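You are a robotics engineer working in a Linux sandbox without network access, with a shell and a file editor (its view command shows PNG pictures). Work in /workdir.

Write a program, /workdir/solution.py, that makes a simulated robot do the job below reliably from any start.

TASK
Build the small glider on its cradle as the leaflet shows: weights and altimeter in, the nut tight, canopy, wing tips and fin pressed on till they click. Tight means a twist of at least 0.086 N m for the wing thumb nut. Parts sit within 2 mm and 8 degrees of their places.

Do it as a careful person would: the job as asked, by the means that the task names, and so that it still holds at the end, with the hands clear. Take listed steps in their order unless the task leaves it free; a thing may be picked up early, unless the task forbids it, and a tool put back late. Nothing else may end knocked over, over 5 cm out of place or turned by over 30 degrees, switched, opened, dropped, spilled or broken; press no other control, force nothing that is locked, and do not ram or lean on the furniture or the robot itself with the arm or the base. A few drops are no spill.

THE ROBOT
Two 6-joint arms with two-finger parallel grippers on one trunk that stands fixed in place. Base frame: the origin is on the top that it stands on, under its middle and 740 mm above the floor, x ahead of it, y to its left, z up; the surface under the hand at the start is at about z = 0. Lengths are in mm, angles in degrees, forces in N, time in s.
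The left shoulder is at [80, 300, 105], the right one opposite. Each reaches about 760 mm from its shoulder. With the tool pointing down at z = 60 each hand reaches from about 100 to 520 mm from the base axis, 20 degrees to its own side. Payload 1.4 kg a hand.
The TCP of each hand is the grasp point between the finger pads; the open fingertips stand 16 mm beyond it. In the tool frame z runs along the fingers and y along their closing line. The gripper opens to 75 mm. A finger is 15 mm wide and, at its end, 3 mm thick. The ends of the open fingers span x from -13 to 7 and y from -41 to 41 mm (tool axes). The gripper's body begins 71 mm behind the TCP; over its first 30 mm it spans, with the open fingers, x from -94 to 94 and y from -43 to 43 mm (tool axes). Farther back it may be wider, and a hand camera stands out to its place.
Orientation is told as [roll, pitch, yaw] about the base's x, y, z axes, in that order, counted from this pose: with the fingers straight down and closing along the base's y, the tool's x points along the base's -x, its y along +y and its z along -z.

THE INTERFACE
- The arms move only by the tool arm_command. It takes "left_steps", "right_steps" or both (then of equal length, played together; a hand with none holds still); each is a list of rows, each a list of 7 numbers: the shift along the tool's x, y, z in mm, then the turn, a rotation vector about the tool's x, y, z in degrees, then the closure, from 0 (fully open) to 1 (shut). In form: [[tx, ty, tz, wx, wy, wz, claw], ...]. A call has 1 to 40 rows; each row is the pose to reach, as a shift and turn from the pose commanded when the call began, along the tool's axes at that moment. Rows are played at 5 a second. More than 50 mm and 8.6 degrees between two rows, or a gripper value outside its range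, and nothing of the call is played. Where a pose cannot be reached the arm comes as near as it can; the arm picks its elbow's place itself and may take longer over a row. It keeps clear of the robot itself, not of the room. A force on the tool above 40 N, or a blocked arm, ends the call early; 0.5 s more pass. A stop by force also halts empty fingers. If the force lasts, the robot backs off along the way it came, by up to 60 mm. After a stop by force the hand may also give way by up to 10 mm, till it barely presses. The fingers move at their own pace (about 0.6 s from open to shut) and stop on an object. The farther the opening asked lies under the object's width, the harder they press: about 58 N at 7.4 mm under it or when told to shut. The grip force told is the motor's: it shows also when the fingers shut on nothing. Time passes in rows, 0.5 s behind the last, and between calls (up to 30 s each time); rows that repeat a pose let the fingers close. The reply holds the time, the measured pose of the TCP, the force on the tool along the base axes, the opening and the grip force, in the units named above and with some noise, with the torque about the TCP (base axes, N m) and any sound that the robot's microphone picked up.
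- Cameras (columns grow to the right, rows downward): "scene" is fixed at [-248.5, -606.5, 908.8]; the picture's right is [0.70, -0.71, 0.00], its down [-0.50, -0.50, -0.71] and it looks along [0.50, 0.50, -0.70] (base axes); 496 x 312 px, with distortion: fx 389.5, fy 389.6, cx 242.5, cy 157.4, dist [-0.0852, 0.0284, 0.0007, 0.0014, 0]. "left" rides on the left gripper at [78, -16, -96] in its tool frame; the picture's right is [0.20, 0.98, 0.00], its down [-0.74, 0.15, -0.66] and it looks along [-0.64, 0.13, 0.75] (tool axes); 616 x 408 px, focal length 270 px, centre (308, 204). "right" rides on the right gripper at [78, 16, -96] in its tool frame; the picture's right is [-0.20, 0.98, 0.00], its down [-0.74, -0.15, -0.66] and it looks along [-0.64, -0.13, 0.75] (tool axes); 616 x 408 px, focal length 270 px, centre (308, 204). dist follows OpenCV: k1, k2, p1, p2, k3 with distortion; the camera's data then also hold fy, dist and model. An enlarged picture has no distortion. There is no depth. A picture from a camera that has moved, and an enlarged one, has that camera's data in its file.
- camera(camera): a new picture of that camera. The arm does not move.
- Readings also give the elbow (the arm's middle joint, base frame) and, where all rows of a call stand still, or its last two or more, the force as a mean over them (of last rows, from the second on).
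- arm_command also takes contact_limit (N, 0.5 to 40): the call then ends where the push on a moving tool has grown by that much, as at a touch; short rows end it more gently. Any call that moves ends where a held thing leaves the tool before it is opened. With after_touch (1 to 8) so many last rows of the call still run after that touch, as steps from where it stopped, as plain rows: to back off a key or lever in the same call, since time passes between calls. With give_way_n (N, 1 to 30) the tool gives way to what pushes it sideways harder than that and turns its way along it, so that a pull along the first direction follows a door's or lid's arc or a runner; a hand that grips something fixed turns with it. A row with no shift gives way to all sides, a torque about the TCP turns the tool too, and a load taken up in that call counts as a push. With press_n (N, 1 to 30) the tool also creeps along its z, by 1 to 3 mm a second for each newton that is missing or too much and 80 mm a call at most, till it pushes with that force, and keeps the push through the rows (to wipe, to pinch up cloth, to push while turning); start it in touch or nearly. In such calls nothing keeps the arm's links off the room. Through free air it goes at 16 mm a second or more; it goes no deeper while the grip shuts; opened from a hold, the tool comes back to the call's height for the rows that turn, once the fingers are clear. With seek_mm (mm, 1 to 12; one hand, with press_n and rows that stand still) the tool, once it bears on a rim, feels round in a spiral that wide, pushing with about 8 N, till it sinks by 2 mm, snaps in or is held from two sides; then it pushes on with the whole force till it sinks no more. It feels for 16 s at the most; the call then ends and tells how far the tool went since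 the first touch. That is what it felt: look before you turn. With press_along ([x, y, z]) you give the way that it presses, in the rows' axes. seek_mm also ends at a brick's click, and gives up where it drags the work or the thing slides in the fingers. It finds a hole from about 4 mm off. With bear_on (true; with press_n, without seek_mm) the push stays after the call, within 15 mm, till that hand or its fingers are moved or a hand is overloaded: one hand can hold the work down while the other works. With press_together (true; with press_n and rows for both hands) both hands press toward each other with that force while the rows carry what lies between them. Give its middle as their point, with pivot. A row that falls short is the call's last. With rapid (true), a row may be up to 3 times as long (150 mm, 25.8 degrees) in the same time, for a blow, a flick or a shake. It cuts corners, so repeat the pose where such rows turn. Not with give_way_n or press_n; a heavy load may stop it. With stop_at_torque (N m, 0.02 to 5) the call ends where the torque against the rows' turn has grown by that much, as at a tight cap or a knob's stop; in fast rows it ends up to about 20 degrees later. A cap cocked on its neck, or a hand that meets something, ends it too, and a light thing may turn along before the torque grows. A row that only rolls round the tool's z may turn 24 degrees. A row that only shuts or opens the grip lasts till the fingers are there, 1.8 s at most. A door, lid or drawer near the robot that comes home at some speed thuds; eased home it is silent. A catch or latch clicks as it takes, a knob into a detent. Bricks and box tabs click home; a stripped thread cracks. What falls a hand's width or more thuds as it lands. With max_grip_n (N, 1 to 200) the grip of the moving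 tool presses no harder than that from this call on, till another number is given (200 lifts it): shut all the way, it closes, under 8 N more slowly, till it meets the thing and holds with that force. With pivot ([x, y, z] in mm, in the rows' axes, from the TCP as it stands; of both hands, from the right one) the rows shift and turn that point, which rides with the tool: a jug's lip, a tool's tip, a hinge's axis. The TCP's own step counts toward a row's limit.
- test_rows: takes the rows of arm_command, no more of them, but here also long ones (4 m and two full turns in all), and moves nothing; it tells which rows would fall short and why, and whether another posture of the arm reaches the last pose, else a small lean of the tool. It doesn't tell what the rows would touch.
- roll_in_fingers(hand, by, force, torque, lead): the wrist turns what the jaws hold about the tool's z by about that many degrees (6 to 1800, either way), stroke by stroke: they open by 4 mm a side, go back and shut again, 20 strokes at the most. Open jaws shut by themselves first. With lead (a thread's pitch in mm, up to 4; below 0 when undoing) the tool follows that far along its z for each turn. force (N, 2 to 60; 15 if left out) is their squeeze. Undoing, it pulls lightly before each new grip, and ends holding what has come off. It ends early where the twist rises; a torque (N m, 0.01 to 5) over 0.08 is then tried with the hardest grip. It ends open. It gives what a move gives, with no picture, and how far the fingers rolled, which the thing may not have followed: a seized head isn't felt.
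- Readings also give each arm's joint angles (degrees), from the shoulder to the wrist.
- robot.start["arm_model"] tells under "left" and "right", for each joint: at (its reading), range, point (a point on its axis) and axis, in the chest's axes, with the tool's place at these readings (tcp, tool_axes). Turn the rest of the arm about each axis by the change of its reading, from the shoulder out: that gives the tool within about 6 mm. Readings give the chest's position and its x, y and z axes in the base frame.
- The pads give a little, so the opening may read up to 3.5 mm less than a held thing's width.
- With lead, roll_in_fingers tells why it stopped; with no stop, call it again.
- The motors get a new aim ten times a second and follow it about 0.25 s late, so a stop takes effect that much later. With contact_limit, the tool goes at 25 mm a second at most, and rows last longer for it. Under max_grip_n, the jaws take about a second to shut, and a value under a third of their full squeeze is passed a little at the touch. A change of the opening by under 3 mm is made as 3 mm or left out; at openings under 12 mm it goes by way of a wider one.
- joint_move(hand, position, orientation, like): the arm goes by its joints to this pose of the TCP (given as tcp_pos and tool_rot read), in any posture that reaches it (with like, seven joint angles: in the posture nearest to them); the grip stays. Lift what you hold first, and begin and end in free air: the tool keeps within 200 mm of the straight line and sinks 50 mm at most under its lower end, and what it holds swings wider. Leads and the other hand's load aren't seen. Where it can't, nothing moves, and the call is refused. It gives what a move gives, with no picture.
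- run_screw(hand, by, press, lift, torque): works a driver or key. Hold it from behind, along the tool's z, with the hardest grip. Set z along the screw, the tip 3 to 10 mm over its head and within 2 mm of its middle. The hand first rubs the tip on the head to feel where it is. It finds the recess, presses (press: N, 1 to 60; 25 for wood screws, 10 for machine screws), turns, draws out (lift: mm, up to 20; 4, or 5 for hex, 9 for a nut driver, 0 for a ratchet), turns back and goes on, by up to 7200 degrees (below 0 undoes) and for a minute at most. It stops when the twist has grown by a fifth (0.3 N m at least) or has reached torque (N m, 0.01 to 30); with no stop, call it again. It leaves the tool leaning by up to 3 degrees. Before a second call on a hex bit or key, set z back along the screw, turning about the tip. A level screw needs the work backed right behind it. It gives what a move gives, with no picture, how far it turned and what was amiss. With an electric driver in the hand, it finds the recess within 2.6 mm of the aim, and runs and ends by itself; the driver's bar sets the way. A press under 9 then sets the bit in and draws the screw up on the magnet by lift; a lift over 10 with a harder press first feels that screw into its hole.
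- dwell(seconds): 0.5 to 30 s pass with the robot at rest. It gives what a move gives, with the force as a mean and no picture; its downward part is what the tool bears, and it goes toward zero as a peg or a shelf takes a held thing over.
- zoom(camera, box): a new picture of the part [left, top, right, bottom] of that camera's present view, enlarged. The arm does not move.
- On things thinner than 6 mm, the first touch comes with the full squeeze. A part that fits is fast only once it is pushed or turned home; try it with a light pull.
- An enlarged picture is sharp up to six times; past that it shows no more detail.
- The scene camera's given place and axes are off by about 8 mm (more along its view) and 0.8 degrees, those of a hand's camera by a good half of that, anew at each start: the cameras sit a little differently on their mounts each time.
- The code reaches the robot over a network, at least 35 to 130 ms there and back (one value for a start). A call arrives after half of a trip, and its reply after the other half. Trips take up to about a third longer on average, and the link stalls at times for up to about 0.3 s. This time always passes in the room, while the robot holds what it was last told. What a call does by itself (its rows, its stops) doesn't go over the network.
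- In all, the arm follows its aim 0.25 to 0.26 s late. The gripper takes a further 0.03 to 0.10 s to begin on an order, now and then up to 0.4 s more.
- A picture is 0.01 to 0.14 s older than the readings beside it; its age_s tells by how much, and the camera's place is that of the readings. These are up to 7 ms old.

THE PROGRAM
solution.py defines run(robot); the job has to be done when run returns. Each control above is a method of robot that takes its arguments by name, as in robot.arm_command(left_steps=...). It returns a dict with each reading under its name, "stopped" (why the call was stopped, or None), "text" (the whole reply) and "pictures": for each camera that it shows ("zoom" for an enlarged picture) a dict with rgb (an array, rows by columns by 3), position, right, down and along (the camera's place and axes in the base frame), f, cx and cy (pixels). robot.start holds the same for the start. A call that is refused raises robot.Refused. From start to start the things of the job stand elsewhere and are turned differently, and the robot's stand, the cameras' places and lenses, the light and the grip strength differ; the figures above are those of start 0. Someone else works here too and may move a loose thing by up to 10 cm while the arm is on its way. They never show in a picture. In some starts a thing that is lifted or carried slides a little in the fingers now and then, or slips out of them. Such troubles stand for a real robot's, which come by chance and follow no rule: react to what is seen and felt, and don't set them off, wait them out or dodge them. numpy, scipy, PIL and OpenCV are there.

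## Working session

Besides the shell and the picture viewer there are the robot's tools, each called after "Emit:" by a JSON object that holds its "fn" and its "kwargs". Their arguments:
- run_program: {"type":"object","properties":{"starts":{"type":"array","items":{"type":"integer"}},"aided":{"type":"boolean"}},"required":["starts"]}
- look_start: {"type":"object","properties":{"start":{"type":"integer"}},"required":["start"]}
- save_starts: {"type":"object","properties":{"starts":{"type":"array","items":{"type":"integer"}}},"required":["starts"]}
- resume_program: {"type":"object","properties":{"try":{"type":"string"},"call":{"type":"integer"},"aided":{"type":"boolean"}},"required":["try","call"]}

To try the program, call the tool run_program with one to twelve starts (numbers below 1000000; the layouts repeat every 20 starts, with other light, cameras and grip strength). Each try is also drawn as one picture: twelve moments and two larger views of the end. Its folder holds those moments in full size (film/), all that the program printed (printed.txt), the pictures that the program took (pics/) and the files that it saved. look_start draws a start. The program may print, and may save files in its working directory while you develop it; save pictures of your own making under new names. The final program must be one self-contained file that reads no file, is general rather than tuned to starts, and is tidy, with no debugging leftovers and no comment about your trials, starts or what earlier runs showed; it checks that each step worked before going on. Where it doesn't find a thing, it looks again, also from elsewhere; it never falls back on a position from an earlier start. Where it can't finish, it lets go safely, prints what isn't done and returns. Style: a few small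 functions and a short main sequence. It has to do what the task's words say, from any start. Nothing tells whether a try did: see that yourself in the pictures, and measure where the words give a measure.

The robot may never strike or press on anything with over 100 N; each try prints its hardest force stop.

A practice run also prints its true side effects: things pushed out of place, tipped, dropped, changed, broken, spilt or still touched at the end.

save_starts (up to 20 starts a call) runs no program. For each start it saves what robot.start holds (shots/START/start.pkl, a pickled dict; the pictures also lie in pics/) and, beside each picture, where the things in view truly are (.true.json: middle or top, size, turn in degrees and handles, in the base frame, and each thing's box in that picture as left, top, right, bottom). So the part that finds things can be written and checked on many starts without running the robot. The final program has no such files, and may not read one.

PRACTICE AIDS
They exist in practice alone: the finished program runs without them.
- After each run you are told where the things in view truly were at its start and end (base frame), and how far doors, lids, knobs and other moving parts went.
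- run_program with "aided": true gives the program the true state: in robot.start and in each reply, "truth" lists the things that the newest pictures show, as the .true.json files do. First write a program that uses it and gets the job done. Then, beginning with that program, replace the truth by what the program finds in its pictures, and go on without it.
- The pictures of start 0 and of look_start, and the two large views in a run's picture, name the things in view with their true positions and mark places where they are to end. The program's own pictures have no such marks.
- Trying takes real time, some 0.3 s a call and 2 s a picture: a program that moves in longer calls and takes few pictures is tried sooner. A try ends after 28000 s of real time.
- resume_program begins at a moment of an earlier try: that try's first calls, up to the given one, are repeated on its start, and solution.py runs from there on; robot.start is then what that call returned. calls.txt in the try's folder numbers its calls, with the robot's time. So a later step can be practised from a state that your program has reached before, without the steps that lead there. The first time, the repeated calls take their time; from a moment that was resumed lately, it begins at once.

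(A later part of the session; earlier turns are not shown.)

```bash
cd /workdir; cat model0.py; cat ba.py; cat ba2.py; cat show.py
```

```text
from vis import *
P0=dict(
 c1x0=-140,c1x1=-122,c2x0=-35,c2x1=-17,c3x0=110,c3x1=128,cy=30,cz=34,cz1=48,cyi=14.5,c3z=51,c3z1=58,c3yi=4,
 nsx0=-191,nsx1=-181,nsy=8,nsz=49,tsx0=181,tsx1=191,tsy=8,tsz=57,px0=-60,px1=-20,py0=152,py1=176,pz=74,
 wrx=80,wry=-265,wrl=35,wrd=110,wrw=5,trx=60,try_=220,trl=35,trd=45,trw=5,
 trx0=-148,trx1=-75,try0=10.75,trz=56,bayz=52,b1=-135.5,b2=-117.5,br=6.8,pk0=-103.5,pk1=-81,pky=6.4,
 pyx0=-68,pyx1=-5,pyz=74,rx=35,rz1=62,rz0=48,ry=9,botx=0,nx=-153,nz=61,ntz1=50,ntz0=43,nty=6,fy=14,
 studx=-30,studz=95,studr=2.5,pinx=-52,pinz=81,pinr=2,boomz=54.5,boomr=3.2,tx0=132,tx1=180,ty=9,tz0=56,tz1=60,tp1=144,tp2=168,tpz=70,tpr=2,
 wc=29,wcy=16,wcz=8,wh1=-14,wh2=8,wh1r=2.4,wh2r=2.9,wey=156,wey1=180,wez=4,wpx=13,wpy=168,wpz=11,wpr=2,wst0=100,wst1=118,wa1=6.5,wa0=3,wat=1.5,
 tc=24,tcy=10,ttx=-4,tty=80,th=12,thr=2.4,tt=3,
 kx=28,ky0=-12,ky1=11,kz=8,kh=13,khr=2.4,kty=94,ktx0=-4,ktx1=28,ktz=33,krz=2,krx1=25,kta=4,kra=6,
 fx=24,fy_=6.5,fz=8,fb0=-22,fb1=22,ft0=7,ft1=29,ftz=68,fbt=1.5,
 war=11,waz=5,wahr=3,nr=11.7,nz_=13,nhr=2.7,wr=6,wz=26,ax=11,ay=6,az=26,
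 wz0=23,tz_0=23,kz0=19,fz0=19,waz0=19,cr=1.5,c15=-12,c15z=20.5,cl=40.5,cw=14,cfz=8,c1=-27,c1z=17,c2=5,c2z=22,c3z_=22,ctw=12,
 gx=-65,gy=331,rx_=-65,ry_=-346,fnx=-134.5,fny=-270,wax=-135,way=-110,
 g0x0=-6,g0x1=3,g0t=2.5,g1z=-8,g1x0=-19,g1x1=5,g1t=7,g2x0=-55,g2x1=12,g2t=30,g2z=-62,gz=16,g1x2=5,g2x2=12,
)
def box(x,y,z,colour,r=0.3,seen=True):
    return Solid([(a,b,c) for a in (min(x)+r,max(x)-r) for b in (min(y)+r,max(y)-r) for c in (min(z)+r,max(z)-r)],colour,r,seen)
def ring(x,y,z,r,n=24):
    a=np.arange(n)*2*np.pi/n
    return np.c_[x+r*np.cos(a),y+r*np.sin(a),np.full(n,z)]
def drum(x,y,z,r,colour,f=0.2): return Solid(np.r_[ring(x,y,z[0]+f,r-f),ring(x,y,z[1]-f,r-f)],colour,f)
def rod(a,b,r,colour): return Solid([np.array(e)+0.02*np.array(d) for e in (a,b) for d in np.r_[np.eye(3),-np.eye(3)]],colour,r)
def pin(x,y,z,r): return Solid(np.r_[ring(x,y,z[0],r,12),ring(x,y,z[1]-r*1.1,r,12),ring(x,y,z[1],r*0.45,12)],'plain')
def both(pts): return [(x,s*y,z) for x,y,z in pts for s in (1,-1)]
def pieces(P):
    class N: pass
    p=N(); p.__dict__.update(P); M={}
    b=[]
    for x,z0,z1,yi in (((p.c1x0,p.c1x1),p.cz,p.cz1,p.cyi),((p.c2x0,p.c2x1),p.cz,p.cz1,p.cyi),((p.c3x0,p.c3x1),p.c3z,p.c3z1,p.c3yi)):
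        b+=[box(x,(-p.cy,p.cy),(9,z0),'blue')]+[box(x,(s*yi,s*p.cy),(z0,z1),'blue') for s in (1,-1)]
    b+=[box((p.nsx0,p.nsx1),(-p.nsy,p.nsy),(9,p.nsz),'blue'),box((p.tsx0,p.tsx1),(-p.tsy,p.tsy),(9,p.tsz),'blue')]
    for s in (1,-1):
        b+=[box((p.px0,p.px1),(s*p.py0,s*p.py1),(9,p.pz),'blue'),
            box((p.wrx-p.wrl,p.wrx+p.wrl),(p.wry+s*p.wrd-p.wrw,p.wry+s*p.wrd+p.wrw),(9,23),'tan'),
            box((p.trx-p.trl,p.trx+p.trl),(p.try_+s*p.trd-p.trw,p.try_+s*p.trd+p.trw),(9,23),'tan')]
    b+=[Mark([(-205,-470,9),(325,-470,9),(325,530,9),(-205,530,9)])]
    M['board']=b
    r=1.5; w=p.fy-r
    M['fuselage']=[box((p.trx0,p.trx1),(-p.try0,p.try0),(p.bayz,p.trz),'tan',0.7),
        Mark(ring(p.b1,0,p.trz,p.br)),Mark(ring(p.b2,0,p.trz,p.br)),
        Mark([(p.pk0,-p.pky,p.trz),(p.pk1,-p.pky,p.trz),(p.pk1,p.pky,p.trz),(p.pk0,p.pky,p.trz)]),
        Solid(both([(p.nx-r,w,34+r),(p.nx-r,w,p.bayz-r),(p.pyx0+r,w,34+r),(p.pyx0+r,w,p.bayz-r)]),'plain',r,seen=False),
        Solid(both([(p.pyx0+r,w,34+r),(p.pyx0+r,w,p.pyz-r),(p.pyx1,w,p.pyz-r),(p.botx,w,34+r),(p.rx-r,p.ry-r,p.rz0+r),(p.rx-r,p.ry-r,p.rz1-r)]),'plain',r),
        Solid(both([(p.nx-r,w,34+r),(p.nx-r,w,p.nz-r),(-180+r,p.nty-r,p.ntz1-r),(-180+r,p.nty-r,p.ntz0+r)]),'plain',r,seen=False),
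        pin(p.studx,0,(p.pyz,p.studz),p.studr),pin(p.pinx,0,(p.pyz,p.pinz),p.pinr),
        Solid(np.r_[ring(p.boomz,0,p.rx,p.boomr,16),ring(p.boomz,0,p.tx0+3,p.boomr,16)][:,::-1],'dark'),
        box((p.tx0,p.tx1),(-p.ty,p.ty),(p.tz0,p.tz1),'dark'),pin(p.tp1,0,(p.tz1,p.tpz),p.tpr),pin(p.tp2,0,(p.tz1,p.tpz),p.tpr)]
    prof=[(-p.wc,0),(-p.wc,p.wa0),(-p.wc+7,p.wa1*0.85),(-10,p.wa1),(8,p.wa1*0.8),(p.wc,p.wat),(p.wc,0)]
    w=[box((-p.wc,p.wc),(-p.wcy,p.wcy),(0,p.wcz),'plain'),Mark(ring(p.wh1,0,p.wcz,p.wh1r)),Mark(ring(p.wh2,0,p.wcz,p.wh2r))]
    for s in (1,-1):
        w+=[Solid([(x,s*y,z) for x,z in prof for y in (p.wcy,p.wey)],'yellow'),box((-p.wc,p.wc),(s*p.wey,s*p.wey1),(0,p.wez),'plain'),
            pin(p.wpx,s*p.wpy,(p.wez,p.wpz),p.wpr),pin(-p.wpx,s*p.wpy,(p.wez,p.wpz),p.wpr)]
        w+=[Mark([(x,s*y,z+0.05) for x,z in prof[1:-1]],closed=False) for y in (p.wst0,p.wst1)]
    M['wing']=w
    M['tailplane']=[Solid(both([(x,y,z) for x,y in ((-p.tc,p.tcy),(p.ttx,p.tty),(p.tc,p.tty)) for z in (0,p.tt)]),'yellow'),Mark(ring(p.th,0,p.tt,p.thr)),Mark(ring(-p.th,0,p.tt,p.thr))]
    for n,s in (('green',1),('red',-1)):
        bl=[(-p.kx,p.ky1,p.krz),(p.krx1,p.ky1,p.krz),(-p.kx+3,p.ky1,p.krz+p.kra*.6),(-12,p.ky1,p.krz+p.kra),(p.krx1,p.ky1,p.krz+1.2),(p.ktx0,p.kty,p.ktz),(p.ktx1,p.kty,p.ktz),(p.ktx0+2,p.kty,p.ktz+p.kta*.6),(p.ktx0+10,p.kty,p.ktz+p.kta),(p.ktx1,p.kty,p.ktz+1.2)]
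        M[n]=[box((-p.kx,p.kx),(s*p.ky0,s*p.ky1),(0,p.kz),n),Mark(ring(p.kh,0,p.kz,p.khr)),Mark(ring(-p.kh,0,p.kz,p.khr)),Solid(np.array(bl)*[1,s,1],n)]
    M['fin']=[box((-p.fx,p.fx),(-p.fy_,p.fy_),(0,p.fz),'orange'),Solid(both([(p.fb0,p.fbt,p.fz),(p.fb1,p.fbt,p.fz),(p.ft0,p.fbt,p.ftz),(p.ft1,p.fbt,p.ftz)]),'orange')]
    M['washer']=[drum(0,0,(0,p.waz),p.war,'dark'),Mark(ring(0,0,p.waz,p.wahr))]
    M['nut']=[drum(0,0,(0,p.nz_),p.nr,'orange'),Mark(ring(0,0,p.nz_,p.nhr))]
    M['weight']=[drum(0,0,(0,p.wz),p.wr,'brass',0.5)]
    M['altimeter']=[box((-p.ax,p.ax),(-p.ay,p.ay),(0,p.az),'red',0.7)]
    r=p.cr
    M['canopy']=[Solid(both([(-p.cl+r,p.cw-r,r),(p.cl-r,p.cw-r,r),(-p.cl+r,p.cw-r,p.cfz-r),(p.c1,p.cw-r,p.c1z-r),(p.c2,p.cw-r,p.c2z-r),(p.c15,p.cw-r,p.c15z-r),(p.cl-r,p.cw-r,p.c3z_-r)]),'teal',r)]
    for n,s in (('fingerP',1),('fingerN',-1)):
        s0=[(p.g0x0,0,p.gz),(p.g0x1,0,p.gz),(p.g0x0,p.g0t,p.gz),(p.g0x1,p.g0t,p.gz)]
        s1=[(p.g1x0,0,p.g1z),(p.g1x1,0,p.g1z),(p.g1x0,p.g1t,p.g1z),(p.g1x2,p.g1t,p.g1z)]
        s2=[(p.g2x0,0,p.g2z),(p.g2x1,0,p.g2z),(p.g2x0,p.g2t,p.g2z),(p.g2x2,p.g2t,p.g2z)]
        M[n]=[Solid(np.array(s0+s1)*[1,s,1],'dark'),Solid(np.array(s1+s2)*[1,s,1],'dark')]
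    return M
def homes(P):
    return dict(board=pose(),fuselage=pose(),wing=pose((P['wrx'],P['wry'],P['wz0'])),tailplane=pose((P['trx'],P['try_'],P['tz_0'])),green=pose((P['gx'],P['gy'],P['kz0'])),red=pose((P['rx_'],P['ry_'],P['kz0'])),fin=pose((P['fnx'],P['fny'],P['fz0'])),washer=pose((P['wax'],P['way'],P['waz0'])))
MOUNT={}
for h,sg in (('left',-1),('right',1)):
    T=np.eye(4); T[:3,:3]=Rotation.from_matrix(np.array([[-.2*sg,.98,0],[-.74,-.15*sg,-.66],[-.64,-.13*sg,.75]]).T).as_matrix(); T[:3,3]=[78,16*sg,-96]; MOUNT[h]=T
from model0 import *
import pickle,sys,time
from show import grid,bright
def coarse(pic,samples,reach=44,turns=(-6,-3,0,3,6)):
    uv=np.vstack([s['uv'] for s in samples]);n=np.vstack([s['normal'] for s in samples]);c=np.concatenate([s['colour'] for s in samples]);rim=np.concatenate([s['rim'] for s in samples])
    k=rim&(c>2); uv,n,c=uv[k],n[k],c[k]
    g=np.arange(-reach,reach+1,2); sh=np.stack(np.meshgrid(g,g),-1).reshape(-1,1,2); best=(-1e9,)
    for a in turns:
        R=pose(turn=(0,0,a))[:2,:2]; p=(uv-pic.centre)@R.T+pic.centre
        sc=(pic.mask_at(c,p-3*n+sh)-pic.mask_at(c,p+3*n+sh)).mean(1)
        i=sc.argmax()
        if sc[i]>best[0]: best=(sc[i],a,sh[i,0])
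    sc,a,d=best
    return pose(turn=np.degrees([-d[1]/pic.f,d[0]/pic.f,0]))@pose(turn=(0,0,a)),sc
def jac(s): return np.c_[s['pull'],np.cross(s['point'],s['pull'])*np.pi/180]
def draw(pic,items,blockers=(),sc=1):
    im=cv2.resize(bright(pic.rgb,0.7),None,fx=sc,fy=sc,interpolation=cv2.INTER_CUBIC)
    for i,(sh,T) in enumerate(items):
        s=visible(pic,sh,T,[(a,b,0) for j,(a,b) in enumerate(items) if j!=i]+list(blockers),spacing=4/sc)
        for u in s['uv']:
            x,y=np.rint((u+0.5)*sc-0.5).astype(int); im[y,x]=(255,0,255); 
    return im[::-1,::-1]
class BA:
    def __init__(s):
        s.V=pickle.load(open('runs/006_start6/views.pkl','rb')); s.P=dict(P0); s.F=np.array([363,-50,0.])
        for v in s.V:
            w=Picture(v['pics'][0]); v['P']=[w]+[Picture(p,w.grey) for p in v['pics'][1:]]
            for p in v['P']: p.masks=p.masks.astype('f2')
            v['C']=pose(-s.F)@w.read; v['gap']=v['read'][v['hand']+'_finger_gap']
        s.mount={h:MOUNT[h].copy() for h in MOUNT}
        s.loose=dict(nut=pose([380,-332,9]-s.F),altimeter=pose([317,83,9]-s.F,(0,0,116+90)),canopy=pose([278,188,9]-s.F,(0,0,78+90)),weight=pose([185,36,9]-s.F))
        s.build()
    def build(s): s.S={k:Shape(v) for k,v in pieces(s.P).items()}; s.H={**homes(s.P),**s.loose}
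    def fingers(s,v): return [(n,inv(s.mount[v['hand']])@pose((0,sg*v['gap']/2,0))) for n,sg in (('fingerP',1),('fingerN',-1))]
    def items(s,v): return [(n,inv(v['C'])@T) for n,T in s.H.items()]
    def samples(s,v,pic,spacing=6):
        it=s.items(v); fb=[(s.S[n],T,3) for n,T in s.fingers(v)]; out=[]
        for n,T in it:
            x=visible(pic,s.S[n],T,[(s.S[m],U,0.0) for m,U in it if m!=n]+fb,spacing); x['name']=n;x['T']=T
            k=x['cam'][:,2]<450
            x={a:(b[k] if a not in('name','T') else b) for a,b in x.items()}
            if len(x['uv']): out.append(x)
        return out
    def save(s): pickle.dump(dict(P=s.P,C=[v['C'] for v in s.V],mount=s.mount,loose=s.loose),open('ba.pkl','wb'))
    def load(s):
        d=pickle.load(open('ba.pkl','rb')); s.P.update(d['P']); s.mount=d['mount']; s.loose=d['loose']
        for v,C in zip(s.V,d['C']): v['C']=C
        s.build()
    def fitcam(s,v,sigmas=(6,4,2.5,1.5)):
        for sg in sigmas:
            pic=v['P'][0]; X=s.samples(v,pic)
            if not X: return
            J=[];O=[];St=[]
            for x in X:
                pc=x['pull']@x['T'][:3,:3].T
                J.append(np.c_[pc,np.cross(x['cam'],pc)*np.pi/180]); o,st=pic.edges_near(x['uv'],x['normal'],x['colour'],x['rim'],15); O.append(o);St.append(st)
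            J,O,St=np.vstack(J),np.vstack(O),np.vstack(St); d=np.zeros(6)
            for it in range(6):
                r,w=match(O,St,J@d,sg); d=np.linalg.solve(J.T@(J*w[:,None])/sg**2+np.diag([.1,.1,.1,1,1,1]),J.T@(w*r)/sg**2)
            v['C']=v['C']@inv(untwist(d))
        v['q']=w.mean()
    def show(s,ids,cols=3,scale=1):
        ims=[]
        for i,j in ids:
            v=s.V[i]; ims.append(draw(v['P'][j],[(s.S[n],T) for n,T in s.items(v)+s.fingers(v)]))
        grid(ims,cols,scale=scale)
if __name__=='__main__':
    b=BA()
    for i,v in enumerate(b.V):
        D,sc=coarse(v['P'][0],b.samples(v,v['P'][0],10)); v['C']=v['C']@inv(D); b.fitcam(v)
        print(i,v['name'],round(float(sc),2),round(v['q'],2),twist(inv(pose(-b.F)@v['P'][0].read)@v['C']).round(1))
    b.save(); b.show([(0,0),(2,0),(8,0),(13,0),(25,0),(17,0)])
from ba import *
def step(b,names,sig_mm,reach_mm,verbose=False):
    base={k:np.vstack([p.points for p in v]) for k,v in pieces(b.P).items()}; H0=homes(b.P)
    dV={k:{} for k in base}
    for j,n in enumerate(names):
        P=dict(b.P); P[n]+=0.01; M=pieces(P); H=homes(P)
        for k in base:
            d=(np.vstack([p.points for p in M[k]])-base[k])/0.01
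            if k in H: d=d+(H[k][:3,3]-H0[k][:3,3])/0.01
            if abs(d).max()>1e-6: dV[k][j]=d
    L=list(b.loose); nP=len(names); n=nP+3*len(L)+6*len(b.V)
    import scipy.sparse as sp
    blocks=[]
    for i,v in enumerate(b.V):
        for pic in v['P']:
            for x in b.samples(v,pic,7):
                sh=b.S[x['name']]; J=np.zeros((len(x['uv']),n),'f4')
                pc=x['pull']@x['T'][:3,:3].T; c0=nP+3*len(L)+6*i
                J[:,c0:c0+6]=np.c_[pc,np.cross(x['cam'],pc)*np.pi/180]
                for j,d in dV[x['name']].items():
                    J[:,j]=(x['pull']*((1-x['t'])[:,None]*d[sh.ia[x['edge']]]+x['t'][:,None]*d[sh.ib[x['edge']]])).sum(1)
                if x['name'] in L: k=nP+3*L.index(x['name']); J[:,k:k+3]=jac(x)[:,[0,1,5]]
                ppm=pic.f/x['cam'][:,2]
                o,st=pic.edges_near(x['uv'],x['normal'],x['colour'],x['rim'],int(min(25,reach_mm*ppm.max()))+1)
                blocks.append((sp.csr_matrix(J),o,st,np.maximum(sig_mm*ppm,0.8),x['name']))
    d=np.zeros(n); prior=np.r_[np.full(nP,1.),np.full(3*len(L),1.),np.full(6*len(b.V),0.1)]
    JJ=sp.vstack([x[0] for x in blocks]).astype(float); sg=np.concatenate([x[3] for x in blocks])
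    for it in range(6):
        e=JJ@d; R=[];W=[];k=0
        for J,o,st,s_,_ in blocks:
            r,w=match(o,st,e[k:k+len(o)],s_[:,None]); k+=len(o); R.append(r);W.append(w)
        r=np.concatenate(R); w=np.concatenate(W)/sg**2
        A=(JJ.T@JJ.multiply(w[:,None])).toarray(); d=np.linalg.solve(A+np.diag(prior),JJ.T@(w*r))
    print('rms px',np.sqrt((np.concatenate(W)*(r-JJ@d)**2).sum()/np.concatenate(W).sum()),np.concatenate(W).mean(),len(r))
    for j,nm in enumerate(names): b.P[nm]+=d[j]
    for k,nm in enumerate(L): x=d[nP+3*k:nP+3*k+3]; b.loose[nm]=b.loose[nm]@pose((x[0],x[1],0),(0,0,x[2]))
    for i,v in enumerate(b.V): v['C']=v['C']@inv(untwist(d[nP+3*len(L)+6*i:][:6]))
    b.build()
FIX='wey1 tty wrx wry trx try_ pz tx1 bayz cz c3z nx nz ntz1 ntz0 nty'.split()
if __name__=='__main__':
    b=BA(); b.load()
    names=[n for n in b.P if n not in FIX and not (n[0]=='g' and n not in('gx','gy'))]
    for sg in (1.5,1.0,0.7,0.5,0.35,0.25,0.2): step(b,names,sg,max(1.5,3*sg))
    b.save(); print({k:round(float(v),2) for k,v in b.P.items() if k in names})
    b.show([(0,1),(1,1),(17,1),(4,2),(6,1),(10,1),(8,2),(13,1),(14,1),(19,1),(27,1),(26,1)],scale=1)
import pickle,cv2,numpy as np,sys
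def grid(ims,cols,out='pics/a.png',scale=1):
    ims=[cv2.resize(np.ascontiguousarray(i),None,fx=scale,fy=scale,interpolation=cv2.INTER_AREA if scale<1 else cv2.INTER_CUBIC) for i in ims]
    while len(ims)%cols: ims.append(ims[0]*0)
    cv2.imwrite(out,np.vstack([np.hstack(ims[i:i+cols]) for i in range(0,len(ims),cols)])[...,::-1])
def bright(im,g=0.6): return (255*(im/255.)**g).astype(np.uint8)
if __name__=='__main__':
    V=pickle.load(open('runs/006_start6/views.pkl','rb'))
    ims=[]
    for a in sys.argv[3:]:
        i,j=map(int,a.split('.')); ims.append(bright(V[i]['pics'][j]['rgb'][::-1,::-1],0.7))
    grid(ims,int(sys.argv[1]),scale=float(sys.argv[2]))
```

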